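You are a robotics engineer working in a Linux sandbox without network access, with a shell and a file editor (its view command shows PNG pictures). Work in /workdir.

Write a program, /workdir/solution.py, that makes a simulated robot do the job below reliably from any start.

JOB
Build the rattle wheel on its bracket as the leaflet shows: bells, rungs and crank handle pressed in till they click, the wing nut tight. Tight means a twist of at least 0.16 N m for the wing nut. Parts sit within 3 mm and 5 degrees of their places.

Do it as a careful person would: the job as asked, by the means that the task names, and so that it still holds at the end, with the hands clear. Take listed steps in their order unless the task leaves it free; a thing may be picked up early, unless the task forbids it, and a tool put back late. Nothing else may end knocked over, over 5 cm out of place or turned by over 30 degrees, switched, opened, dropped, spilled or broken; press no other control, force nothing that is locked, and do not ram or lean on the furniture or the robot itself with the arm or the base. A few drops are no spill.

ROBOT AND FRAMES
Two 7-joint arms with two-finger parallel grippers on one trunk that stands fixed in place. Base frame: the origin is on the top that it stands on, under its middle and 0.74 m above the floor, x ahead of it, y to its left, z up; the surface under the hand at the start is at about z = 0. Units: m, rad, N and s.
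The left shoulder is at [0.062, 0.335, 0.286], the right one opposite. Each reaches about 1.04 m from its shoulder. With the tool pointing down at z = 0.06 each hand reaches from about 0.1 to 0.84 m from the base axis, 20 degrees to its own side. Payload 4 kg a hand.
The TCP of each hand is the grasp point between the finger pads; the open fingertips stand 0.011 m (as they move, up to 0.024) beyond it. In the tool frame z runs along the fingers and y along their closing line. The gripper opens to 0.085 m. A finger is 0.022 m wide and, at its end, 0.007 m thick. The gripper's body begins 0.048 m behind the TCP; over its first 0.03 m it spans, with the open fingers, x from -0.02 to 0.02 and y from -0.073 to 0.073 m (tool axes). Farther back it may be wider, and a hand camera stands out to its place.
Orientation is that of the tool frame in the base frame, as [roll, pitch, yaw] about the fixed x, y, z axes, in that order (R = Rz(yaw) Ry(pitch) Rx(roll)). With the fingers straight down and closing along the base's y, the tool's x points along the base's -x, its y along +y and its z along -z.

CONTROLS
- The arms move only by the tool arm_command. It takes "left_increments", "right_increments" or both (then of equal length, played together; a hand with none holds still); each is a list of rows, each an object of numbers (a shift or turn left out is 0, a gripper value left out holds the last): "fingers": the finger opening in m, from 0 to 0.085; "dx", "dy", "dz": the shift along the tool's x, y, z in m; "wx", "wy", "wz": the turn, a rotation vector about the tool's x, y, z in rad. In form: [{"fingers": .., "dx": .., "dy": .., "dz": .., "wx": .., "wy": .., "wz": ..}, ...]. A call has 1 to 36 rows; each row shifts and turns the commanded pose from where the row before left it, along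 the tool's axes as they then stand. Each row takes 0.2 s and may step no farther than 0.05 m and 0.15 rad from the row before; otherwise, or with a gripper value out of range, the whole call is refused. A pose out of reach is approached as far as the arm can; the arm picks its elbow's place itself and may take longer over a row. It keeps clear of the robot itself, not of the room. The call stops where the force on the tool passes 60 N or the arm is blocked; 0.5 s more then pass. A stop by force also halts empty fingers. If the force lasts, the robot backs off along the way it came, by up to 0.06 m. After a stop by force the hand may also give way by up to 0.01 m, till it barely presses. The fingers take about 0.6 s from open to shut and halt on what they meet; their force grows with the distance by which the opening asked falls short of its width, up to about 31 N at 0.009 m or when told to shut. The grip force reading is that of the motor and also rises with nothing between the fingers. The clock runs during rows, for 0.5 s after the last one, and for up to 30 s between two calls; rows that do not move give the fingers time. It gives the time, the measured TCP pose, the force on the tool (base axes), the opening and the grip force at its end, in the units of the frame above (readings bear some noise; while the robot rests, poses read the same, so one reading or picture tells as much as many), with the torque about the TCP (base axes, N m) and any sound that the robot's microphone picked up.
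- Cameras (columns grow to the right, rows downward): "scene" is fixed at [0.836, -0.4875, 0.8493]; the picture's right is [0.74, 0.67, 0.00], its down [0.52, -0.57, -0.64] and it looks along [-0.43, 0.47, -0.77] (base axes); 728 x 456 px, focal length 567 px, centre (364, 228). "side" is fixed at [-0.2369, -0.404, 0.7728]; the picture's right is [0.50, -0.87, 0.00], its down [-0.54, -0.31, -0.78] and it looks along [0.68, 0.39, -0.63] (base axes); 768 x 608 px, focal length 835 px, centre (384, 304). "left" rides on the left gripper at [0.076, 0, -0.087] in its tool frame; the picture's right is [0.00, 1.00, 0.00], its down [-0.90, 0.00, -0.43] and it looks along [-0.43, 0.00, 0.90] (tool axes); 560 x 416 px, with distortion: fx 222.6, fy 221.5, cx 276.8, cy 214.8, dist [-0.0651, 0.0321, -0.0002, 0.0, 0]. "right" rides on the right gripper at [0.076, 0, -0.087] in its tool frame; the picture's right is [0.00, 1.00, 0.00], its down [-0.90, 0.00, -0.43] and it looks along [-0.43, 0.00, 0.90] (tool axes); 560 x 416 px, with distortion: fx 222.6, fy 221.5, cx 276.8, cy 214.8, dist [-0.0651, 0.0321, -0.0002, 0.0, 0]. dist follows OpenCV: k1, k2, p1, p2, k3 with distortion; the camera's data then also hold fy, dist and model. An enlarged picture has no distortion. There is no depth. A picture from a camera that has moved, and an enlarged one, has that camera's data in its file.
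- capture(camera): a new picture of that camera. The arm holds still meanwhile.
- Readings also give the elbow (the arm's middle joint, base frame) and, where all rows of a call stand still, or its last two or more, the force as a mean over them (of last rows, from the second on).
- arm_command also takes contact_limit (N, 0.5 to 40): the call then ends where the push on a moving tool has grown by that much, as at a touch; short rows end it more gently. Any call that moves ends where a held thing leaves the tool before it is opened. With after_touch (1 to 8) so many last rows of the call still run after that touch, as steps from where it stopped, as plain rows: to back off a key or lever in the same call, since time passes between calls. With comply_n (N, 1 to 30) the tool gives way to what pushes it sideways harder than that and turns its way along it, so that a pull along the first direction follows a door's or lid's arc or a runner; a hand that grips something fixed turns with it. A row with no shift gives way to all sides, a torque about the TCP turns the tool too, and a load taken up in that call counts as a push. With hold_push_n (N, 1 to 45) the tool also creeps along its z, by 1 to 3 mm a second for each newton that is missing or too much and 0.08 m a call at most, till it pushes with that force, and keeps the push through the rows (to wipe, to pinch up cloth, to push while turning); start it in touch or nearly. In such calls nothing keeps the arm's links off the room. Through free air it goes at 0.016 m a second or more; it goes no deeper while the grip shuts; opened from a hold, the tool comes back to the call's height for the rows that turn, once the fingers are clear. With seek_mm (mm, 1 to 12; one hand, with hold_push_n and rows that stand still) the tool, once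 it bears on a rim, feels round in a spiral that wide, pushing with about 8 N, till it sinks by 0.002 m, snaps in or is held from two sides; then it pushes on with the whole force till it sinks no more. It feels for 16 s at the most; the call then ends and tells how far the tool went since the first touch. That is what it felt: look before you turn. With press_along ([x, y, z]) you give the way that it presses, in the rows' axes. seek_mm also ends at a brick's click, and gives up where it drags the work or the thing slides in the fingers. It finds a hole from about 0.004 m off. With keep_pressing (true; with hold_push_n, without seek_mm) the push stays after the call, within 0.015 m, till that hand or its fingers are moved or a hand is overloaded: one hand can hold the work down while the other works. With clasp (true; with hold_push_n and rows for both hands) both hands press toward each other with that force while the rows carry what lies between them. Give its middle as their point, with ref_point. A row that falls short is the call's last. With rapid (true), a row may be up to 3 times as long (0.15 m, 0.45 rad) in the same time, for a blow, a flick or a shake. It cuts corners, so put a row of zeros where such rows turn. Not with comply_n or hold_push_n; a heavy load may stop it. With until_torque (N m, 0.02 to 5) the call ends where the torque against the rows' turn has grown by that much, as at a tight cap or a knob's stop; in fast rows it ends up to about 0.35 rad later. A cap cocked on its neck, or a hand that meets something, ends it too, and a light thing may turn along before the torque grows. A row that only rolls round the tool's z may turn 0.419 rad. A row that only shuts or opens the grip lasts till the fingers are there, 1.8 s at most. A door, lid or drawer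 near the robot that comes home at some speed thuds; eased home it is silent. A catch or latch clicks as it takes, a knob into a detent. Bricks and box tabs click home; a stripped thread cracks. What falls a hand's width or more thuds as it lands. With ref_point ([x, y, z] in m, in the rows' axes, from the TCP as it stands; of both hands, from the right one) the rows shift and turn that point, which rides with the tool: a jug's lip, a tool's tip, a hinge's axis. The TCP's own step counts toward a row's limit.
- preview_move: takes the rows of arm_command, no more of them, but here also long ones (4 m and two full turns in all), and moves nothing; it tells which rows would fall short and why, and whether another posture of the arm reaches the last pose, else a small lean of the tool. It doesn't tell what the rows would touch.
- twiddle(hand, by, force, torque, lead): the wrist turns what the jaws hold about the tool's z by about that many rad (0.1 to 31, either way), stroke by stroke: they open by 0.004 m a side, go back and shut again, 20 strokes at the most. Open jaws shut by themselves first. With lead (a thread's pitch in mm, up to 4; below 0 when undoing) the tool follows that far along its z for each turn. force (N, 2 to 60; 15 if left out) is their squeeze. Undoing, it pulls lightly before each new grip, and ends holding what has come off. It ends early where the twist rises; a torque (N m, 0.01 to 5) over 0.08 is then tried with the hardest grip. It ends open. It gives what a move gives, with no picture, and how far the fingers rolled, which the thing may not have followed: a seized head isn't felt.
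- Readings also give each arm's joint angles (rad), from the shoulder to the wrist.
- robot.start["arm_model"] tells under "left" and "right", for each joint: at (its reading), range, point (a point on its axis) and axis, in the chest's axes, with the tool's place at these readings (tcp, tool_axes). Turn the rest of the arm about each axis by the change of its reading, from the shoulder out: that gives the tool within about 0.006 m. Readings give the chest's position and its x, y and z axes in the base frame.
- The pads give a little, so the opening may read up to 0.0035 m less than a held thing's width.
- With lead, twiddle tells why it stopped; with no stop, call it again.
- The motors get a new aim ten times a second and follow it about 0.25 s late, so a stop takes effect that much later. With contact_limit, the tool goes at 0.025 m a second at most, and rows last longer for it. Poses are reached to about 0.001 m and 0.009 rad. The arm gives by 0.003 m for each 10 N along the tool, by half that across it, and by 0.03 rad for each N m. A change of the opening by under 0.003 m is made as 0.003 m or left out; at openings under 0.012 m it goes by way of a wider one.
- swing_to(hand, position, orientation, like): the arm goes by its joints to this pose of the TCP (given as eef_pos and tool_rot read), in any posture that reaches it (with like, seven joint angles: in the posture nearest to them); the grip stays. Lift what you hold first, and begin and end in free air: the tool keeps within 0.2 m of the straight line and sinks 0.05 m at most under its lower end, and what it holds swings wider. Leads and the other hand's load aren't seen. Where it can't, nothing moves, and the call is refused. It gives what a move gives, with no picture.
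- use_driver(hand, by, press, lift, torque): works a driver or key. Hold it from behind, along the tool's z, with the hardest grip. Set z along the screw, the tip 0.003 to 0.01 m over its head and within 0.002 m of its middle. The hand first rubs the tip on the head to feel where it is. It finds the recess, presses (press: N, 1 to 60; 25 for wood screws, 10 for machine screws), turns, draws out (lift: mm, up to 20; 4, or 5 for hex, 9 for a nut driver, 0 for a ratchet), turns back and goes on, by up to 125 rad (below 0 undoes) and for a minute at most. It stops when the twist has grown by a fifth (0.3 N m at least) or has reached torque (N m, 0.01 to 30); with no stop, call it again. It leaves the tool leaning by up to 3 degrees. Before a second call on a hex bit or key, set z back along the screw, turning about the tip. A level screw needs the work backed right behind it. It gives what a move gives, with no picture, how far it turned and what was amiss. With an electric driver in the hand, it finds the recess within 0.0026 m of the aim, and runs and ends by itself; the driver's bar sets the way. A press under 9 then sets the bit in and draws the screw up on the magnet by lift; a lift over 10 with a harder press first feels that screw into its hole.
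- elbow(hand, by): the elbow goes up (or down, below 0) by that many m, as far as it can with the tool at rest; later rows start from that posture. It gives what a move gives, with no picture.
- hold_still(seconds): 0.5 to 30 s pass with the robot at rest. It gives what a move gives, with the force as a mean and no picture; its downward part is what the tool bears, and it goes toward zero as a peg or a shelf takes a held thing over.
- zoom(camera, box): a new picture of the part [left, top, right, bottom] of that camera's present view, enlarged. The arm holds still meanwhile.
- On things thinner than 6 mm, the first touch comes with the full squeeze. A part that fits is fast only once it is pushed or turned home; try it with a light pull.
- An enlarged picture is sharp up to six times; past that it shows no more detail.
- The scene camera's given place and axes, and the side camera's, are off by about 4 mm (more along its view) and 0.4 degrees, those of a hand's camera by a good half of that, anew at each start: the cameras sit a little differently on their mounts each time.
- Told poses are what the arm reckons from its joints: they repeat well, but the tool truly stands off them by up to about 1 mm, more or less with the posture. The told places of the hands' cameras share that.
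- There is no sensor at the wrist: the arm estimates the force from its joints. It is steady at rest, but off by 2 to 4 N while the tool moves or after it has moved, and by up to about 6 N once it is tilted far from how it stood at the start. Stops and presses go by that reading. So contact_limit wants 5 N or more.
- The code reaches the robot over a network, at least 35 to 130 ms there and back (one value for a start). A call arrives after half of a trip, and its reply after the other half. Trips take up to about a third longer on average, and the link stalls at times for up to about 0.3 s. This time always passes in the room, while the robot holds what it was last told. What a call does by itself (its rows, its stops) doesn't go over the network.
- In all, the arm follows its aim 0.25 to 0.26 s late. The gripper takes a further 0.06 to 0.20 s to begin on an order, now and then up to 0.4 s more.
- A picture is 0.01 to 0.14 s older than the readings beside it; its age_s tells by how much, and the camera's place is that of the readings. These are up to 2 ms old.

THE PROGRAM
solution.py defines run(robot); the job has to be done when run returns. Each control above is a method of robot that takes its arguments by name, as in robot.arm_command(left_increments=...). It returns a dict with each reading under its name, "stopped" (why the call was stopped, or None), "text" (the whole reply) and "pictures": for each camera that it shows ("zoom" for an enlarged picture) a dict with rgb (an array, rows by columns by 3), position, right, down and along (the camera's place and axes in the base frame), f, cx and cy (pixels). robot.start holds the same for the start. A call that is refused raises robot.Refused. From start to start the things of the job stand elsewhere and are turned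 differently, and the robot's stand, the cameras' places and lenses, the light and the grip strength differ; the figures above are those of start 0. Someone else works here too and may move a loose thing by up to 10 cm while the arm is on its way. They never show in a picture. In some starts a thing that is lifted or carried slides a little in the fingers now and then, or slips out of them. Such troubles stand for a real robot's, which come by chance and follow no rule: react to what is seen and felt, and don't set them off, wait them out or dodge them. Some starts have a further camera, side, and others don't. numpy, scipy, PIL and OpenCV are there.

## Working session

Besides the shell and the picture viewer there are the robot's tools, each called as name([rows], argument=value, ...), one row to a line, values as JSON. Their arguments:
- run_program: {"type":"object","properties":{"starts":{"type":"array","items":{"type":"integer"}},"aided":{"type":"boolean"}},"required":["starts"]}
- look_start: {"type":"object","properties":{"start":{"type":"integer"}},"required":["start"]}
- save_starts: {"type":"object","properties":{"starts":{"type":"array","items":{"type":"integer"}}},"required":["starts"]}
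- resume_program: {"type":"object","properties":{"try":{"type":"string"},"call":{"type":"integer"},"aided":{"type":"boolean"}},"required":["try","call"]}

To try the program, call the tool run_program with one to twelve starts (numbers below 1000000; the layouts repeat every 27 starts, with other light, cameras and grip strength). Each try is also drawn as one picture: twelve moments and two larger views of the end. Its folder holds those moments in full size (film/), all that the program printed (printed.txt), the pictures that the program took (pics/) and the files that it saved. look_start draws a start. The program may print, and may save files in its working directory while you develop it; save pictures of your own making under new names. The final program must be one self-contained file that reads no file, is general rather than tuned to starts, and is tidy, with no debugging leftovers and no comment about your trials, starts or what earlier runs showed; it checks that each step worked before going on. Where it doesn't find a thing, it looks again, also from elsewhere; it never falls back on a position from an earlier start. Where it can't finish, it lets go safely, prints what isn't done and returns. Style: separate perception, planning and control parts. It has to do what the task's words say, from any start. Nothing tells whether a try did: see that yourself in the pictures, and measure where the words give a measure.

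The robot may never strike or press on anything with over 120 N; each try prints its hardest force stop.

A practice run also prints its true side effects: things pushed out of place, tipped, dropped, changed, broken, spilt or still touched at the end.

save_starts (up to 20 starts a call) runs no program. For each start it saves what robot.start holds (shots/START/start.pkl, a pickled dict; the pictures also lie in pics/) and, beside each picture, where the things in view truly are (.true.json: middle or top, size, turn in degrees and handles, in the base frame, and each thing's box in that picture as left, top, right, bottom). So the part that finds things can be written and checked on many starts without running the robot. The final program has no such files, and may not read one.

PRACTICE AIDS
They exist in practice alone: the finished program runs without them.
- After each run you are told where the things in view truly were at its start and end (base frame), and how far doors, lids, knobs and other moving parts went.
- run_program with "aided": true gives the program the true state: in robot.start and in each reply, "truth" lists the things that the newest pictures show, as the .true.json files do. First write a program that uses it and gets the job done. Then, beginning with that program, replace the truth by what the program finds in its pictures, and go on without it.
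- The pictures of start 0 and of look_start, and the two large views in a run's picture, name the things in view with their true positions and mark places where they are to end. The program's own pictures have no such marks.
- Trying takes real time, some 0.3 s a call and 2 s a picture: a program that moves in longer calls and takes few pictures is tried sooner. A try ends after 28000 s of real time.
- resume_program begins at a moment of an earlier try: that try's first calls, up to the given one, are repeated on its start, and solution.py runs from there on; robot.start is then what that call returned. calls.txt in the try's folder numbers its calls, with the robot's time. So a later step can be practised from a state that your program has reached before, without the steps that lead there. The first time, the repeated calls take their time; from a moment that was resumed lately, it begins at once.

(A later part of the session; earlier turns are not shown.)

```bash
cd /workdir && cat src/20_models.py
```

```text
# ======================================================================================
# The things of the job. Each has its origin in the middle of its underside.
# ======================================================================================

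AXLE_TOP = 130.0
AXLE_SHOULDER = 121.5  # where the thread ends
RUNG_CIRCLE, BELL_CIRCLE = 44.0, 26.0
HOLE_ANGLES = [(30 + 60 * k) * DEG for k in range(6)]  # a disc's x axis runs through its pegs
CRANK_FROM_EYE = -60 * DEG  # the leaflet's view from above
LEAFLET_FACE = shift(y=-96.5) @ about('x', 60 * DEG)


def stack(*cylinders):
    return sum((Solids.cylinder(radius, (low, high)) for radius, low, high in cylinders), Solids())


def hole(radius, z):
    return Lathe((radius + 1, z), (radius, z), (radius, z - 1))


def ring(name, radius, height):
    side = Lathe((4.4, 1), (4.4, 0), (radius, 0), (radius, height), (4.4, height), (4.4, height - 1))
    return Shape(name, [side], stack((radius, 0, height)), height)


def peg(radius, foot, top):
    side = Lathe((radius + 1, foot), (radius, foot), (radius, top - 0.8), (radius - 0.8, top), (0, top))
    return Shape('peg', [side], stack((radius - 0.3, foot, top)), top)


def disc(name, thickness, boss, height, bore):
    side = Lathe((0, 0), (57, 0), (58, 1), (58, thickness - 1), (57, thickness), (boss, thickness),
                 (boss, height - 1), (boss - 1, height), (4.4, height), (4.4, height - 1))
    holes = [(hole(bore, thickness), on_circle(RUNG_CIRCLE, angle)) for angle in HOLE_ANGLES]
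    solids = stack((57, 0, thickness), (boss - 0.5, thickness, height))
    return Shape(name, [side] + holes, solids, thickness, stack((58, 0, thickness), (boss, thickness, height)))


def bell():
    ball = [(10 * np.cos(a), 18 + 10 * np.sin(a)) for a in np.arange(-52.5, 90, 15) * DEG]
    belt = [(10.4, 17.4), (10.6, 18), (10.4, 18.6)]
    side = Lathe((0, 0), (6, 0), *ball[:4], *belt, *ball[4:], (0, 28))
    solids = stack((5.9, 0, 26), (8, 12, 24), (9.3, 14.5, 21.5), (10.4, 17.4, 18.6))
    return Shape('bell', [side], solids, 18, stack((6, 0, 10), (10, 10, 28)))


def wing_nut():
    side = Lathe((4.25, 1), (4.25, 0), (8.4, 0), (8.8, 0.4), (8.8, 9.6), (8.4, 10), (4.25, 10), (4.25, 9))
    wing = Outline([(8.8, 0, 2.1), (12.7, 0, 3.4), (19, 0, 12.6), (17.8, 0, 19), (12.7, 0, 19), (7.2, 0, 10)], False)
    wings = [(wing, about('z', angle) @ shift(y=y)) for angle in (0, np.pi) for y in (-1.7, 1.7)]
    blade = Solids.box((-6, 6), (-1.7, 1.7), (-4.2, 4.2)).moved(shift(13, 0, 10.5) @ about('y', -57 * DEG))
    solids = stack((8.5, 0, 10)) + blade + blade.moved(about('z', np.pi))
    return Shape('wing nut', [side] + wings, solids, 10, stack((8.8, 0, 10)) + Solids.box((-19, 19), (-2, 2), (4, 19)))


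def bracket():
    nose = [(61 + 35 * np.cos(a), 35 * np.sin(a), 15.5) for a in np.linspace(-90, 90, 11) * DEG]
    tail = [(-85 - 10 * np.sin(a), side * 25 + 10 * np.cos(a), 15.5)
            for side, start in ((1, 0), (-1, 90)) for a in np.linspace(start, start + 90, 4) * DEG]
    head = Lathe((5, 16), (4.2, 16), (4.2, 16.6), (3, 17.6), (0, 17.6))
    screws = [(head, shift(x, y)) for x, y in ((-81, 22), (-81, -22), (62, 0))]
    solids = Solids.box((-85, 61), (-34, 34), (0, 15)) + AXLE.solids
    hull = Solids.box((-95, 96), (-35, 35), (0, 17)) + stack((10, 16, 86)).moved(shift(82))
    return Shape('bracket', [Outline(nose + tail)] + screws + AXLE.pieces, solids, 15.5, hull)


def holder():
    top = Outline([(-75, -100, 20), (75, -100, 20), (75, 100, 20), (-75, 100, 20)])
    board = Solids.box((-75, 75), (-100, 100), (0, 19.8))
    pins = [stack((3, 20, 32)).moved(shift(x, y)) for x in (-50, 0, 50) for y in (-75, -25)]
    return Shape('holder', [top], board, 20, sum(pins, board))


def leaflet():
    sheet = Outline([(-210, 0, 0), (210, 0, 0), (210, 306, 0), (-210, 306, 0)])
    solids = Solids.box((-210, 210), (0, 306), (-2, 0)).moved(LEAFLET_FACE)
    hull = Solids.box((-222, 222), (0, 316), (-30, 8)).moved(LEAFLET_FACE)
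    hull += Solids.box((-222, 222), (-100, 105), (0, 8))
    return Shape('leaflet', [(sheet, LEAFLET_FACE)], solids, 130, hull)


AXLE = Shape('axle', [Lathe((5, 16), (4, 16), (4, AXLE_TOP - 1), (3, AXLE_TOP), (0, AXLE_TOP))],
             stack((4, 16, AXLE_TOP)), AXLE_TOP)
BRACKET, HOLDER, LEAFLET = bracket(), holder(), leaflet()
SPACER, WASHER = ring('spacer', 10, 14), ring('washer', 12, 6)
HUB, COVER = disc('hub disc', 12, 13, 58, 6.15), disc('cover disc', 10, 14, 26, 6.6)
PEGS = {HUB: (peg(2.5, 12, 20), [shift(BELL_CIRCLE), shift(-BELL_CIRCLE)]),
        COVER: (peg(3, 10, 20), [shift(RUNG_CIRCLE)])}
BELL, NUT = bell(), wing_nut()
RUNG = Shape('rung', [Lathe((0, 0), (4.6, 0), (6, 1.4), (6, 62.6), (4.6, 64), (0, 64))],
             stack((5.9, 1, 63)), 50, stack((6, 0, 64)))
CRANK = Shape('crank handle',
              [Lathe((0, 0), (7.5, 0), (7.5, 11), (9.5, 17.3), (9.5, 26.2), (8, 29), (6, 30), (0, 30))],
              stack((7.4, 0, 29), (9.4, 17.5, 26)), 24, stack((7.5, 0, 12), (9.5, 12, 30)))

# What the holder offers, and where.
HOLDER_SEATS = ([(SPACER, shift(-50, -75, 20)), (WASHER, shift(0, -75, 26)), (NUT, upright(50, -75, 20, 80 * DEG)),
                 (BELL, shift(-50, -25, 20)), (BELL, shift(0, -25, 20)), (CRANK, shift(50, -25, 20))]
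                + [(RUNG, shift(x, y, 5)) for y in (25, 75) for x in (-50, 0, 50)])
FULL_HOLDER = HOLDER.joined(HOLDER_SEATS)

# The gripper, in the tool frame.
WRIST_BEHIND_TCP, UPPER_ARM, FOREARM = 309.5, 420.8, 314.3
CAMERA_MOUNT = shift(75.67, 0, -87.2) @ about('z', 90 * DEG) @ about('x', -25.5 * DEG)


def fingertip(gap):
    """How far the fingertips stand beyond the TCP."""
    return np.sqrt(57.5 ** 2 - (gap / 2 - 5.7) ** 2) - 33.2


def fingers(gap):
    half, tip = gap / 2, fingertip(gap)
    finger = (Solids.box((-11, 11), (half, half + 8), (tip - 38, tip))
              + Solids.box((-13.5, 13.5), (half + 4, half + 18), (tip - 48, tip - 24))
              + Solids.box((-19.5, 19.5), (half + 4, half + 34), (tip - 62, tip - 40))
              + Solids.box((-19.5, 19.5), (10, 62 + half / 4), (-90, tip - 58)))
    return finger + finger.moved(about('z', np.pi))


@functools.lru_cache(maxsize=None)
def hand_cloud(gap):
    """Points on the gripper, its camera and the wrist."""
    body = Solids.box((-20, 20), (-40, 40), (-80, -48)) + Solids.box((35, 102), (-28, 28), (-140, -72))
    return np.vstack([fingers(gap).surface(6), body.surface(7), stack((41, -140, -78)).surface(12),
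                      stack((47, -355, -140)).surface(22)])
```

```bash
cd /workdir && cat src/30_perception.py
```

```text
# ======================================================================================
# Perception: the things' edges are matched to those in the pictures
# ======================================================================================

Fix = namedtuple('Fix', 'pose support weight count')

# How far a fit may move a thing, along and about the axes of a frame (mm, rad).
ON_ITS_LEVEL = (20, 20, 0, 0, 0, 0.3)
UPRIGHT = (20, 20, 20, 0, 0, 0.3)
ANY_WAY = (20, 20, 20, 0.3, 0.3, 0.3)
CLUTTER = 0.45  # the support that chance edges can give a wrong pose


class View:
    """A picture without distortion, with the pose of the camera that took it."""

    def __init__(self, picture, camera=None, screens=Solids()):
        if camera is None:
            u, _, vt = np.linalg.svd(np.array([picture[axis] for axis in ('right', 'down', 'along')]).T)
            camera = shift(*np.array(picture['position']) * 1000)
            camera[:3, :3] = u @ vt
        self.camera, self.eye, self.screens = camera, camera[:3, 3], screens
        self.image = cv2.GaussianBlur(np.asarray(picture['rgb'], np.float32), (0, 0), 0.7)
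        self.focal = float(picture['f'])
        self.centre = np.array([picture['cx'], picture['cy']], float) - 0.5
        self.size = np.array(self.image.shape[1::-1])
        slope = np.linalg.norm(self.image[1:] - self.image[:-1], axis=2)
        self.grain = max(0.6, float(np.percentile(slope, 30)))

    def project(self, points):
        local = (points - self.eye) @ self.camera[:3, :3]
        return local[..., :2] / np.maximum(local[..., 2:], 1.0) * self.focal + self.centre

    def holds(self, pixels, border=3):
        return ((pixels > border) & (pixels < self.size - 1 - border)).all(-1)

    def pixel_size(self, point):
        return max((point - self.eye) @ self.camera[:3, 2], 1.0) / self.focal

    def onto_level(self, points, z):
        """Where the lines of sight through the points meet the height z."""
        rays = points - self.eye
        return self.eye + rays * ((z - self.eye[2]) / np.minimum(rays[..., 2:], -1e-6))

    def sample(self, pixels, image=None):
        return cv2.remap(self.image if image is None else image, np.clip(pixels, -9, 9999).astype(np.float32), None,
                         cv2.INTER_LINEAR, borderMode=cv2.BORDER_REPLICATE)

    def colours(self, points):
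        return self.sample(self.project(np.asarray(points, float))[None])[0]

    def visible_edges(self, shape, pose, screens, spacing):
        """The shape's edge points in sight, about `spacing` pixels apart, and their directions."""
        step = spacing * self.pixel_size(apply(pose, (0, 0, shape.level)))
        points, directions = shape.edges(pose, self.eye, step)
        keep = self.holds(self.project(points))
        points, directions = points[keep], directions[keep]
        keep = ~(shape.solids.moved(pose).hide(self.eye, points) | (screens + self.screens).hide(self.eye, points, 0))
        return points[keep], directions[keep]


class EdgeProbe:
    """The picture's edges across each visible edge point of a shape."""

    def __init__(self, view, shape, pose, screens, width):
        self.view = view
        points, directions = view.visible_edges(shape, pose, screens, 4.0)
        self.local = apply(inverse(pose), points)
        self.pixels = view.project(points)
        along = unit(view.project(points + 0.01 * directions) - self.pixels)
        self.across = along[:, ::-1] * [1, -1]
        steps = np.arange(-width - 1, width + 1.01, 0.5)
        self.offsets = self.strengths = np.zeros((len(points), 1))
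        if not len(points):
            return
        line = self.pixels[:, None] + self.across[:, None] * steps[:, None]
        bands = [view.sample(line + along[:, None] * aside) for aside in (-1.5, 0, 1.5)]
        slope = 2 * np.linalg.norm(gaussian_filter1d(sum(bands) / 3, 1.2, axis=1, order=1, mode='nearest'), axis=2)
        askew = np.linalg.norm(bands[2] - bands[0], axis=2)[:, 1:-1] / 3
        before, here, after = slope[:, :-2], slope[:, 1:-1], slope[:, 2:]
        peak = (here > before) & (here >= after) & (askew < 0.5 * here)
        self.offsets = steps[1:-1] + 0.25 * (before - after) / np.minimum(before - 2 * here + after, -1e-6) * peak
        self.strengths = np.where(peak, here ** 2 / (here ** 2 + (2.5 * view.grain) ** 2), 0)

    def match(self, pose, blur):
        """For a pose: the points, their pixel errors, their weights, and the error per mm of shift."""
        view, points = self.view, apply(pose, self.local)
        pixels = view.project(points)
        errors = ((pixels - self.pixels) * self.across).sum(1)[:, None] - self.offsets
        merit = self.strengths / (1 + (errors / blur) ** 2) ** 2
        best = np.arange(len(points)), merit.argmax(1)
        depth = (points - view.eye) @ view.camera[:3, 2]
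        slope = np.c_[self.across * view.focal, -((pixels - view.centre) * self.across).sum(1)] / depth[:, None]
        return points, errors[best], merit[best], slope @ view.camera[:3, :3].T


def fit(views, shape, guess, freedom, screens=Solids(), axes=np.eye(3), widths=(9, 5, 3)):
    """Moves a shape from a guess till its edges lie on those in the views.

    The fix tells the share of its edges that the pictures bear out (support) and the
    information about a shift and turn of the shape along `axes` (weight).
    """
    freedom = np.array(freedom, float)
    free, pose, moved = freedom > 0, guess.copy(), np.zeros(6)
    for width in widths:
        probes = [EdgeProbe(view, shape, pose, screens, width) for view in views]
        if sum(len(probe.local) for probe in probes) < 12:
            return Fix(guess, 0.0, np.zeros((6, 6)), 0)
        for blur in np.geomspace(width, width / 2.5, 6):
            points, errors, merits, slopes = map(np.concatenate, zip(*(p.match(pose, blur) for p in probes)))
            rows = np.c_[slopes @ axes, np.cross(points - pose[:3, 3], slopes) @ axes]
            weight = (rows.T * merits) @ rows / blur ** 2
            pull = (rows.T * merits) @ errors / blur ** 2
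            prior = 1 / freedom[free] ** 2
            step = np.zeros(6)
            step[free] = -np.linalg.solve(weight[np.ix_(free, free)] + np.diag(prior), pull[free] + prior * moved[free])
            moved += step
            pose[:3, 3] += axes @ step[:3]
            pose[:3, :3] = Rotation.from_rotvec(axes @ step[3:]).as_matrix() @ pose[:3, :3]
    merits = np.concatenate([probe.match(pose, 3.0)[2] for probe in probes])
    return Fix(pose, float(merits.mean()), weight, len(merits))


def sweep(view, shape, guess, reach, yaws=(0.0,), count=1, screens=Solids()):
    """The likeliest (score, pose) of a shape slid up to `reach` from a guess and turned by the yaws."""
    middle = apply(guess, (0, 0, shape.level))
    cell = max(view.pixel_size(middle), min(shape.radius / 30, reach / 10))
    stencils = []
    for yaw in yaws:
        pose = shift(*middle) @ about('z', yaw) @ shift(*-middle) @ guess
        points, directions = view.visible_edges(shape, pose, screens, 1.5 * cell / view.pixel_size(middle))
        spots, ahead = view.onto_level(points, middle[2]), view.onto_level(points + 0.01 * directions, middle[2])
        if len(spots) >= 8:
            stencils.append((pose, spots - middle, unit(ahead - spots), np.zeros(len(spots), int)))
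    return match_stencils(view, stencils, [middle], cell, reach, count) if stencils else []


def scan(view, shape, middle, reach, levels, yaws, count):
    """As sweep, but far and wide: by the shape's level edges, which look alike wherever it stands."""
    cell = max(2.0, shape.radius / 60)
    points, directions = shape.edges(np.eye(4), np.array([0, 0, 2000.0]), 1.5 * cell)
    misses = np.abs(points[:, 2:] - np.array(levels))
    keep = (misses.min(1) < 1.5) & (np.abs(directions[:, 2]) < 0.01)
    stencils = [(upright(*middle, 0, yaw), apply(about('z', yaw), points[keep]),
                 apply(about('z', yaw), directions[keep]), misses.argmin(1)[keep]) for yaw in yaws]
    return match_stencils(view, stencils, [np.r_[middle, z] for z in levels], cell, reach, count)


def match_stencils(view, stencils, middles, cell, reach, count):
    """Slides stencils (pose, spots, directions, level of each spot) over the picture redrawn from above."""
    span = int(max(np.abs(spots[:, :2]).max() for _, spots, _, _ in stencils) / cell) + 2
    inner = int(reach / cell) + 1
    fields = [edge_field(view, middle, cell, span + inner) for middle in middles]
    best, which = np.full((2 * inner + 1,) * 2, -1.0, np.float32), np.zeros((2 * inner + 1,) * 2, int)
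    for index, (_, spots, along, levels) in enumerate(stencils):
        kernels = np.zeros((len(fields), 2 * span + 1, 2 * span + 1, 2), np.float32)
        columns, rows = np.round(spots[:, :2] / cell).astype(int).T + span
        doubled = np.c_[along[:, 1] ** 2 - along[:, 0] ** 2, -2 * along[:, 0] * along[:, 1]]
        np.add.at(kernels, (levels, rows, columns), doubled / len(spots))
        score = sum(cv2.matchTemplate(field, kernel, cv2.TM_CCORR) for field, kernel in zip(fields, kernels))
        which[score > best] = index
        best = np.maximum(best, score)
    rows, columns = np.nonzero(best == maximum_filter(best, max(3, span // 3)))
    order = np.argsort(-best[rows, columns])[:count]
    return [(float(best[r, c]), shift((c - inner) * cell, (r - inner) * cell) @ stencils[which[r, c]][0])
            for r, c in zip(rows[order], columns[order])]


def edge_field(view, middle, cell, half):
    """The directions of the picture's edges on a level square, as doubled angles."""
    steps = np.arange(-half, half + 1) * cell
    grid = np.stack(np.meshgrid(steps, steps, [0.0]), -1)[:, :, 0] + middle
    pixels = view.project(grid)
    coarser = cell / view.pixel_size(middle)
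    image = cv2.GaussianBlur(view.image, (0, 0), 0.45 * coarser) if coarser > 1.3 else view.image
    plan = view.sample(pixels, image)
    gx, gy = cv2.Scharr(plan, -1, 1, 0) / 32, cv2.Scharr(plan, -1, 0, 1) / 32
    field = np.dstack([(gx * gx - gy * gy).sum(2), (2 * gx * gy).sum(2)])
    power = (gx * gx + gy * gy).sum(2)
    floor = np.maximum((3 * view.grain) ** 2, 0.15 * cv2.dilate(power, np.ones((5, 5), np.uint8)))
    field *= (view.holds(pixels) / (power + floor))[..., None]
    return cv2.GaussianBlur(field.astype(np.float32), (0, 0), 0.7)


def calibrate_mount(sightings):
    """The hand camera's true pose on the tool, and the pose of the thing that it saw.

    Each sighting is (tool pose, camera pose taken for it, fix); the thing stands on the table.
    """
    whiteners = []
    for tool, _, fix in sightings:
        lever = np.eye(6)
        lever[:3, 3:] = np.cross(np.eye(3), tool[:3, 3] - fix.pose[:3, 3])
        wobble = lever @ np.diag([0.2, 0.2, 0.2, 1e-3, 1e-3, 1e-3]) ** 2 @ lever.T
        spread = np.linalg.inv(fix.weight / 4 + np.diag(1 / np.array(ANY_WAY) ** 2)) + wobble
        whiteners.append(np.linalg.inv(np.linalg.cholesky(spread)))
    first = sightings[0][2].pose
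    start = upright(*first[:2, 3], 0, yaw_of(first))
    scale = np.array([2.5, 2.5, 2.5, 0.004, 0.004, 0.004, 50, 50, 1.0, 0.002, 0.002, 1])

    def unpack(x):
        return CAMERA_MOUNT @ twist((x * scale)[:6]), start @ twist((x * scale)[6:])

    def errors(x):
        mount, thing = unpack(x)
        misses = []
        for (tool, camera, fix), whitener in zip(sightings, whiteners):
            expected = camera @ inverse(tool @ mount) @ thing
            misses.append(whitener @ np.r_[expected[:3, 3] - fix.pose[:3, 3],
                                           untwist(expected @ inverse(fix.pose))[3:]])
        return np.concatenate([x] + misses)

    solution = least_squares(errors, np.zeros(12), loss='soft_l1', f_scale=2.0)
    return unpack(solution.x) + (float(np.sqrt(np.mean(solution.fun[12:] ** 2))),)


def redness(colour):
    return (colour[0] - colour[1]) / (colour[0] + colour[1] + 1)


def face_colour(view, pose, radius, z):
    """The middling colour on a circle about a thing's axis."""
    angles = np.linspace(0, TURN, 24, endpoint=False)
    return np.median(view.colours(apply(pose, np.c_[radius * np.cos(angles), radius * np.sin(angles), [z] * 24])), 0)


def colour_fits(view, shape, pose):
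    """The two discs have like edges; the hub is the red one."""
    if shape not in (HUB, COVER):
        return True
    return (redness(face_colour(view, pose, 33, shape.level)) > 0.24) == (shape is HUB)


def share_in_sight(view, shape, fix):
    step = 4 * view.pixel_size(apply(fix.pose, (0, 0, shape.level)))
    return fix.count / max(len(shape.edges(fix.pose, view.eye, step)[0]), 1)


def find_on_table(views, shape, middle, reach, screens=Solids()):
    """Where a large thing may stand within reach of a spot: (score, pose), the likeliest first."""
    levels, period, step, flips = {
        HUB: ([12], 60, 10, 1), COVER: ([10], 60, 10, 1), BRACKET: ([15.5], 180, 3, 2),
        FULL_HOLDER: ([20], 180, 3, 2), LEAFLET: ([0, 265], 360, 2, 1)}[shape]

    def judge(view, pose):
        fix = fit([view], shape, pose, ON_ITS_LEVEL, screens, widths=(8, 4, 3))
        faces = shape is not LEAFLET or apply(inverse(fix.pose @ LEAFLET_FACE), view.eye)[2] > 100
        if faces and share_in_sight(view, shape, fix) > 0.4 and colour_fits(view, shape, fix.pose):
            return fix
        return None

    found = []
    for view in views:
        poses = [pose for _, pose in scan(view, shape, middle, reach, levels, np.arange(0, period, step) * DEG, 14)]
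        fixes = [judge(view, pose @ about('z', flip * np.pi)) for pose in poses for flip in range(flips)]
        for fix in sorted(filter(None, fixes), key=lambda fix: -fix.support)[:4]:
            agreeing = [fix]
            for other in views:
                if other is not view:
                    agreeing += filter(None, [judge(other, pose) for _, pose in sweep(other, shape, fix.pose, 22)])
            agreeing = [each for each in agreeing if each is fix or each.support > CLUTTER]
            pose = fix.pose.copy()
            pose[:3, 3] = np.mean([each.pose[:3, 3] for each in agreeing], axis=0)
            found.append((sum(each.support - CLUTTER for each in agreeing), pose))
    return sorted(found, key=lambda entry: -entry[0])


def locate(view, shape, guess, reach, yaws, freedom, screens):
    """The best fix of a shape near a guess."""
    best = Fix(guess, 0.0, np.zeros((6, 6)), 0)
    for _, pose in sweep(view, shape, guess, reach, yaws, 3, screens):
        sight = apply(pose, (0, 0, shape.level)) - view.eye
        for rise in (0, 3, -3) if freedom[2] > 2 else (0,):
            fix = fit([view], shape, shift(*sight * rise / sight[2]) @ pose, freedom, screens)
            best = max(best, fix, key=lambda each: each.support)
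            if best.support > 0.8:
                return best
    return best


def turn_to_pegs(view, shape, pose, screens):
    """A disc's pose turned by whole holes till its pegs lie where they show; None if they do not show."""
    peg_shape, places = PEGS[shape]
    screens = screens + shape.solids.moved(pose)
    scores = []
    for turn in range(6 // len(places)):
        fixes = [fit([view], peg_shape, pose @ about('z', turn * 60 * DEG) @ place, (0.3, 0.3, 0, 0, 0, 0), screens,
                     widths=(3,)) for place in places]
        scores.append(max(fix.support for fix in fixes))
    second, first = np.sort(scores)[-2:]
    return pose @ about('z', np.argmax(scores) * 60 * DEG) if first > max(0.4, second + 0.15) else None


class Thing:
    """Something whose place is known; it moves with its carrier, if it has one."""

    def __init__(self, shape, pose, carrier=None):
        self.shape, self.mounted = shape, False
        self.put(pose, carrier)

    def put(self, pose, carrier=None):
        self.carrier, self.local = carrier, inverse(carrier.pose) @ pose if carrier else pose

    @property
    def pose(self):
        return self.carrier.pose @ self.local if self.carrier else self.local

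    def rides_on(self, other):
        return self is other or isinstance(self.carrier, Thing) and self.carrier.rides_on(other)


class World:
    """What is known of the things on the table."""

    def __init__(self):
        self.things = []

    def add(self, shape, pose, carrier=None):
        self.things.append(Thing(shape, pose, carrier))
        return self.things[-1]

    def all(self, shape):
        return [thing for thing in self.things if thing.shape is shape]

    def one(self, shape):
        return self.all(shape)[0]

    def apart_from(self, subject):
        return [thing for thing in self.things if subject is None or not thing.rides_on(subject)]

    def screens(self, subject=None):
        """What may hide the subject."""
        return sum((thing.shape.solids.moved(thing.pose) for thing in self.apart_from(subject)), Solids())

    def obstacles(self, subject=None):
        return sum((thing.shape.hull.moved(thing.pose) for thing in self.apart_from(subject)), Solids())

    def assembly(self, subject):
        """One shape for a thing and all that it carries."""
        riders = [thing for thing in self.things if thing is not subject and thing.rides_on(subject)]
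        return subject.shape.joined([(thing.shape, inverse(subject.pose) @ thing.pose) for thing in riders])
```

```bash
cd /workdir && cat src/50_planning.py src/60_control.py
```

```text
# ======================================================================================
# Planning: how to hold each part, and the ways between
# ======================================================================================

Grip = namedtuple('Grip', 'width floor')  # floor: how far over the part's underside the fingers end
GRIPS = {SPACER: Grip(20, 4), HUB: Grip(26, 36), BELL: Grip(20, 11), RUNG: Grip(12, 44),
         COVER: Grip(28, 12.5), WASHER: Grip(24, 1.3), NUT: Grip(17.6, 2.5), CRANK: Grip(19, 14)}
ROOM_TO_CLOSE = 12  # the jaws come open by this much more than the part's width
LOOK_BACK = 45  # a part is looked at from this far before its grasp
LONGEST_REACH, SHORTEST_REACH = 722, 262
WIDEST_ROLL = 150 * DEG
HEADINGS = np.arange(0, 360, 15) * DEG
TILTS = np.array([0, 10, -10, 20, 30, 40, 50, 60]) * DEG
FIXTURES = (Solids.box((-300, 1500), (-1300, 1300), (-50, 0)) + stack((60, 0, 130), (35, 130, 900))
            + stack((50, 0, 350)).moved(shift(62, 335)) + stack((50, 0, 350)).moved(shift(62, -335)))

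Transfer = namedtuple('Transfer', 'cost arm grasp goal')  # grasp: the tool's pose in the part's frame


def pointing(heading, tilt=0.0):
    """The tool turned fingers down, its camera toward the heading, its fingers swung that way by the tilt."""
    return about('z', heading) @ about('y', -tilt) @ about('x', np.pi)


def heading_of(tool):
    return bearing(tool[:2, 1]) + np.pi / 2


def grasp_on(grip, heading, tilt):
    """The tool's pose in a part's frame. A tilted hand takes the part near the low corner of its pads."""
    aside = np.clip(tilt / (15 * DEG), -1, 1) * 5
    rise = (11 - abs(aside)) * abs(np.sin(tilt))
    return shift(z=grip.floor + rise) @ pointing(heading, tilt) @ shift(aside, 0, -fingertip(grip.width))


def wrist_of(tool):
    return apply(tool, (0, 0, -WRIST_BEHIND_TCP))


def roll_of(arm, tool):
    """How far the last joint stands from its middle, where the camera faces away from the shoulder."""
    return wrap(heading_of(tool) - bearing(wrist_of(tool) - arm.shoulder))


def forearm_cloud(arm, tool):
    """Points under and beside the forearm, with the elbow up."""
    wrist = wrist_of(tool)
    length = np.clip(np.linalg.norm(wrist - arm.shoulder), 110, UPPER_ARM + FOREARM)
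    ahead = unit(wrist - arm.shoulder)
    side = unit(np.cross((0, 0, 1), ahead))
    along = (length ** 2 + UPPER_ARM ** 2 - FOREARM ** 2) / (2 * length)
    elbow = arm.shoulder + along * ahead + np.sqrt(max(UPPER_ARM ** 2 - along ** 2, 0)) * np.cross(ahead, side)
    line = np.linspace(wrist, elbow, 12)
    return np.vstack([line - (0, 0, 50), line + 42 * side - (0, 0, 30), line - 42 * side - (0, 0, 30)])


def strain(arm, tool):
    """The cost of a pose to the arm; infinite out of reach."""
    reach, roll = np.linalg.norm(wrist_of(tool) - arm.shoulder), abs(roll_of(arm, tool))
    if not SHORTEST_REACH < reach < LONGEST_REACH or roll > WIDEST_ROLL:
        return np.inf
    return (max(0, reach - 685) / 30) ** 2 + max(0, 310 - reach) / 30 + 0.5 * (roll / WIDEST_ROLL) ** 4


def crowding(arm, tool, gap, obstacles):
    """The cost of the hand's nearness to things; infinite where it would touch."""
    cloud = np.vstack([apply(tool, hand_cloud(round(gap))), forearm_cloud(arm, tool)])
    distances = (obstacles + FIXTURES).distances(cloud)
    return np.inf if distances.min() < 0.8 else float((2 * np.maximum(0, 1 - distances / 12) ** 3
                                                       + 0.1 * (1 - distances / 30)).sum())


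def pose_cost(arm, tools, gap, obstacles, passed=()):
    """The cost of standing at each of the tool poses, and of reaching the passed ones."""
    cost = max(strain(arm, tool) for tool in list(tools) + list(passed))
    if np.isfinite(cost):
        cost += max(crowding(arm, tool, gap, obstacles) for tool in tools)
    return cost


def tilt_cost(tilt):
    return abs(tilt) / (14 * DEG) + 0.2 * (tilt < 0)


def plan_transfer(world, arms, part, goals, free_yaw, entry):
    """The cheapest way to take a part to one of the goal poses, coming down on it from the height `entry`.

    The first arm is preferred. With free_yaw the part may end turned any way about the vertical.
    """
    grip, obstacles = GRIPS[part.shape], world.obstacles(part)
    gap = grip.width + ROOM_TO_CLOSE
    headings = np.array([0, np.pi]) if part.shape is NUT else HEADINGS
    lift = shift(z=70 if part.shape.radius < 30 else 30)
    best = None
    for arm_index, arm in enumerate(arms):
        for tilt in TILTS:
            base = tilt_cost(tilt) + 6 * arm_index
            if best and base > best.cost:
                continue

            @functools.lru_cache(maxsize=None)
            def place_cost(goal_index, heading):
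                goal = goals[goal_index]
                tool = goal @ grasp_on(grip, heading * DEG, tilt)
                return pose_cost(arm, [tool], gap, obstacles, [shift(z=entry - goal[2, 3]) @ tool])

            for heading in headings:
                grasp = grasp_on(grip, heading, tilt)
                tool = part.pose @ grasp
                cost = base + pose_cost(arm, [tool, tool @ shift(z=-LOOK_BACK / 2), tool @ shift(z=-LOOK_BACK)],
                                        gap, obstacles, [lift @ tool])
                if not np.isfinite(cost) or best and cost > best.cost:
                    continue
                for index in range(len(goals)):
                    for spin in HEADINGS if free_yaw else (0.0,):
                        goal = goals[index] @ about('z', spin)
                        rolls = [roll_of(arm, pose) for pose in (arm.pose, tool, goal @ grasp)]
                        total = (cost + place_cost(index, round((heading + spin) / DEG) % 360)
                                 + 0.08 * np.abs(np.diff(rolls)).sum())
                        if np.isfinite(total) and (best is None or total < best.cost):
                            best = Transfer(total, arm, grasp, goal)
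    return best


def plan_stance(world, arm, pose, grip, gap, subject=None, back=0.0, rolls=None):
    """The cheapest tool pose for a grip on something upright at a pose, drawn back along the tool."""
    obstacles, outward = world.obstacles(subject), bearing(pose[:3, 3] - arm.shoulder)
    best, best_cost = None, np.inf
    for tilt in TILTS:
        if tilt_cost(tilt) > best_cost:
            continue
        for heading in outward + (HEADINGS if rolls is None else np.array(rolls)):
            tool = shift(*pose[:3, 3]) @ grasp_on(grip, heading, tilt) @ shift(z=-back)
            cost = tilt_cost(tilt) + pose_cost(arm, [tool], gap, obstacles, [shift(z=25) @ tool])
            cost += 0.15 * abs(roll_of(arm, tool) - roll_of(arm, arm.pose))
            if cost < best_cost:
                best, best_cost = tool, cost
    return best


def plan_stroke(world, arm, disc_thing, grip, angle):
    """A grasp on the boss of a disc on the axle, and how much of the angle the hand can turn it by."""
    centre, wheel = shift(*disc_thing.pose[:3, 3]), world.one(HUB)
    gap, step = grip.width + ROOM_TO_CLOSE, np.sign(angle) * HEADINGS[1]
    riders = sum((thing.shape.hull.moved(thing.pose) for thing in world.things
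                  if thing.rides_on(wheel) and thing is not disc_thing), Solids())
    fixed = world.obstacles(wheel)
    best = (np.inf, None, 0.0)
    for tilt in TILTS[:5]:
        tools = [centre @ grasp_on(grip, heading, tilt) for heading in np.arange(len(HEADINGS)) * step]
        costs = [pose_cost(arm, [tool], gap, fixed, [shift(z=30) @ tool]) for tool in tools]
        for start, tool in enumerate(tools):
            count = 0
            while count * abs(step) < abs(angle) and np.isfinite(costs[(start + count + 1) % len(tools)]):
                count += 1
            if not count or not np.isfinite(costs[start]):
                continue
            turned = min(count * abs(step), abs(angle))
            cost = (tilt_cost(tilt) + max(costs[(start + k) % len(tools)] for k in range(count + 1))
                    + crowding(arm, tool, gap, riders) + 3 * (np.ceil(abs(angle) / turned - 1e-6) - 1))
            if cost < best[0]:
                best = cost, tool, np.sign(angle) * turned
    return best[1:]


class HeightMap:
    """How high things stand at and near each spot of the table."""
    CELL, CORNER, MARGIN = 3.0, np.array([-300.0, -1200.0]), 12.0

    def __init__(self, things):
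        self.heights = np.zeros((600, 800), np.float32)
        for thing in things:
            points = apply(thing.pose, thing.shape.cloud)
            np.maximum.at(self.heights, self.cells(points), points[:, 2])
        size = 2 * int(self.MARGIN / self.CELL) + 1
        self.heights = cv2.dilate(self.heights, cv2.getStructuringElement(cv2.MORPH_ELLIPSE, (size, size)))

    def cells(self, points):
        index = np.round((points[:, :2] - self.CORNER) / self.CELL).astype(int)
        return tuple(np.clip(index, 0, np.array(self.heights.shape) - 1).T)

    def lift_needed(self, points):
        return max(0.0, float((self.heights[self.cells(points)] + self.MARGIN - points[:, 2]).max()))


def between(start, goal, turn, share):
    """A pose part way from one to the other, the heading turning by the given angle in all."""
    lean = untwist(inverse(about('z', turn) @ start) @ goal)[3:]
    pose = about('z', turn * share) @ start @ twist(np.r_[0, 0, 0, lean * share])
    pose[:3, 3] = start[:3, 3] + (goal[:3, 3] - start[:3, 3]) * share
    return pose


def plan_way(world, arm, goal, gap, held):
    """Tool poses from where the arm is to over the goal, lifted just enough to pass over everything."""
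    start = arm.aim
    turn = roll_of(arm, goal) - roll_of(arm, start) + wrap(
        bearing(wrist_of(goal) - arm.shoulder) - bearing(wrist_of(start) - arm.shoulder))
    lean = np.linalg.norm(untwist(inverse(about('z', turn) @ start) @ goal)[3:])
    count = int(max(np.linalg.norm(goal[:3, 3] - start[:3, 3]) / 12, (abs(turn) + lean) / 0.07)) + 1
    shares = np.linspace(0, 1, count + 1)
    poses = [between(start, goal, turn, share) for share in shares]
    cloud = np.vstack([hand_cloud(round(gap)), hand_cloud(round(arm.gap))]
                      + ([apply(held.local, held.shape.cloud)] if held else []))
    heights = HeightMap(world.apart_from(held))
    lifts = np.array([heights.lift_needed(np.vstack([apply(pose, cloud), forearm_cloud(arm, pose)])) for pose in poses])
    taut = lifts.copy()
    for i in range(count):
        for j in range(i + 2, count + 1):
            taut[i:j + 1] = np.maximum(taut[i:j + 1], np.linspace(lifts[i], lifts[j], j - i + 1))
    return [shift(z=lift) @ pose for lift, pose in zip(taut, poses)]


# ======================================================================================
# Control: one arm with its gripper and camera
# ======================================================================================

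class Setback(Exception):
    """A step did not work; it can be tried again."""


class Slipped(Setback):
    """The held part left the fingers."""


class Impasse(Exception):
    """The job cannot go on."""


def zoom_box(pixel, half_height, size):
    """A box of the picture's own proportions about a pixel, moved to lie inside it."""
    size = np.array(size, float)
    half = np.clip(half_height / size[1], 1 / 12, 1 / 2) * size
    middle = np.clip(pixel, half, size - half)
    return [int(round(value)) for value in np.r_[middle - half, middle + half]]


class Arm:
    """Moves one arm by poses. `aim` follows the pose that the arm was last told; `pose` is the measured one."""

    def __init__(self, robot, side):
        self.robot, self.side = robot, side
        start = robot.start
        model = start['arm_model'][side]
        self.shoulder = (np.array(start['chest position']) + model['point'][1] @ np.array(start['chest axes'])) * 1000
        self.lens = {key: start['pictures'][side][key] for key in ('f', 'cx', 'cy')}
        self.picture_size = start['pictures'][side]['rgb'].shape[1::-1]
        self.mount, self.calibrated = CAMERA_MOUNT, False
        self.sounds, self.held, self.aim_is_sure = [], None, True
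        self.read(start)
        self.aim = self.pose

    def read(self, reply):
        self.pose = shift(*np.array(reply[self.side + '_eef_pos']) * 1000)
        self.pose[:3, :3] = Rotation.from_euler('xyz', reply[self.side + '_tool_rot']).as_matrix()
        self.gap = reply[self.side + '_finger_gap'] * 1000
        self.force = np.array(reply[self.side + '_ft_force'], float)
        self.torque = np.array(reply[self.side + '_torque'], float)
        self.stopped = reply['stopped']
        self.sounds += [line for line in reply['text'].splitlines() if line.startswith('heard')]

    def heard(self, *words):
        return any(word in sound for sound in self.sounds for word in words)

    def run(self, poses, gap=None, **options):
        """Plays one row for each pose. Returns whether a touch or a twist ended it early."""
        poses = list(poses)
        while poses:
            batch, poses = poses[:36], poses[36:]
            rows = []
            for before, after in zip([self.aim] + batch, batch):
                step = untwist(inverse(before) @ after) * [1e-3, 1e-3, 1e-3, 1, 1, 1]
                rows.append({key: float(value) for key, value in zip(('dx', 'dy', 'dz', 'wx', 'wy', 'wz'), step)
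                             if abs(value) > 1e-7} or {'dz': 0.0})
            if gap is not None:
                rows[0]['fingers'] = min(gap, 85) / 1000
            self.read(self.robot.arm_command(**{self.side + '_increments': rows}, **options))
            self.aim = batch[-1]
            if self.stopped or 'hold_push_n' in options:
                self.aim, self.aim_is_sure = self.pose, False
            if self.held and gap is None and ('left the tool' in (self.stopped or '')
                                              or self.gap < GRIPS[self.held.shape].width / 3):
                raise Slipped(f'the {self.held.shape.name} slipped out of the fingers')
            if self.stopped:
                if options:
                    return True
                raise Setback(f'the {self.side} arm was stopped: {self.stopped}')
        return False

    def line(self, goal, step, start=None):
        """Poses on the straight way to a goal."""
        start = self.aim if start is None else start
        turn = untwist(inverse(start) @ goal)[3:]
        count = int(max(np.linalg.norm(goal[:3, 3] - start[:3, 3]) / step, np.linalg.norm(turn) / 0.1)) + 1
        return [between(start, goal, 0.0, k / count) for k in range(1, count + 1)]

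    def glide(self, poses, gap=None):
        """Runs through free air, and learns from where the arm comes to rest what it is truly told."""
        self.run(list(poses) + [poses[-1]], gap)
        miss = untwist(inverse(self.aim) @ self.pose)
        self.aim = self.aim @ twist(miss * (0.4 if self.aim_is_sure else 1.0))
        self.aim_is_sure = True

    def settle(self, goal):
        """Goes to a nearby pose, and corrects till it stands there."""
        for _ in range(3):
            self.glide(self.line(goal, 15))
            miss = untwist(inverse(goal) @ self.pose)
            if np.linalg.norm(miss[:3] + np.cross(miss[3:], (0, 0, 40))) < 0.45:
                break

    def follow(self, way, goal, gap=None):
        """Rises to a way, follows it and comes down on the goal."""
        stride, poses = (30 if self.held else 42), []
        if way[0][2, 3] - self.aim[2, 3] > 1:
            first = shift(z=min(16, way[0][2, 3] - self.aim[2, 3])) @ self.aim
            poses += self.line(first, 8) + self.line(way[0], 22, first) + [way[0]]
        last = poses[-1] if poses else self.aim
        for pose, following in zip(way[1:], way[2:] + [None]):
            step = None if following is None else untwist(inverse(last) @ following)
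            if step is None or np.linalg.norm(step[:3]) > stride or np.linalg.norm(step[3:]) > 0.148:
                step = untwist(inverse(last) @ pose)
                fits = np.linalg.norm(step[:3]) <= stride and np.linalg.norm(step[3:]) <= 0.148
                poses += [pose] if fits else self.line(pose, stride, last)
                last = pose
        if way[-1][2, 3] - goal[2, 3] > 1:
            poses += [way[-1]] + self.line(goal, 20, way[-1])
        self.glide(poses, gap)

    def nudge(self, *offsets, step=8, **options):
        """Shifts the tool by one offset after the other, along the base's axes."""
        poses = [self.aim]
        for offset in offsets:
            poses += self.line(shift(*offset) @ poses[-1], step, poses[-1])
        return self.run(poses[1:], **options)

    def push_down(self, force, rows=4):
        down = self.aim[:3, :3].T @ (0, 0, -1.0)
        self.run([self.aim] * rows, hold_push_n=force, press_along=[float(value) for value in down])

    def set_gap(self, gap):
        self.run([self.aim], gap)

    def look(self, point, size):
        """A picture of about `size` mm around a point."""
        camera = self.pose @ self.mount
        local = apply(inverse(camera), point)
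        ray = local[:2] / max(local[2], 1.0)
        pixel = ray * (1 - 0.05 * min(ray @ ray, 1.0)) * self.lens['f'] + (self.lens['cx'], self.lens['cy'])
        box = zoom_box(pixel, self.lens['f'] * size / 2 / max(local[2], 1.0), self.picture_size)
        picture = self.robot.zoom(camera=self.side, box=box)['pictures']['zoom']
        return View(picture, camera, fingers(self.gap).moved(self.pose))
```

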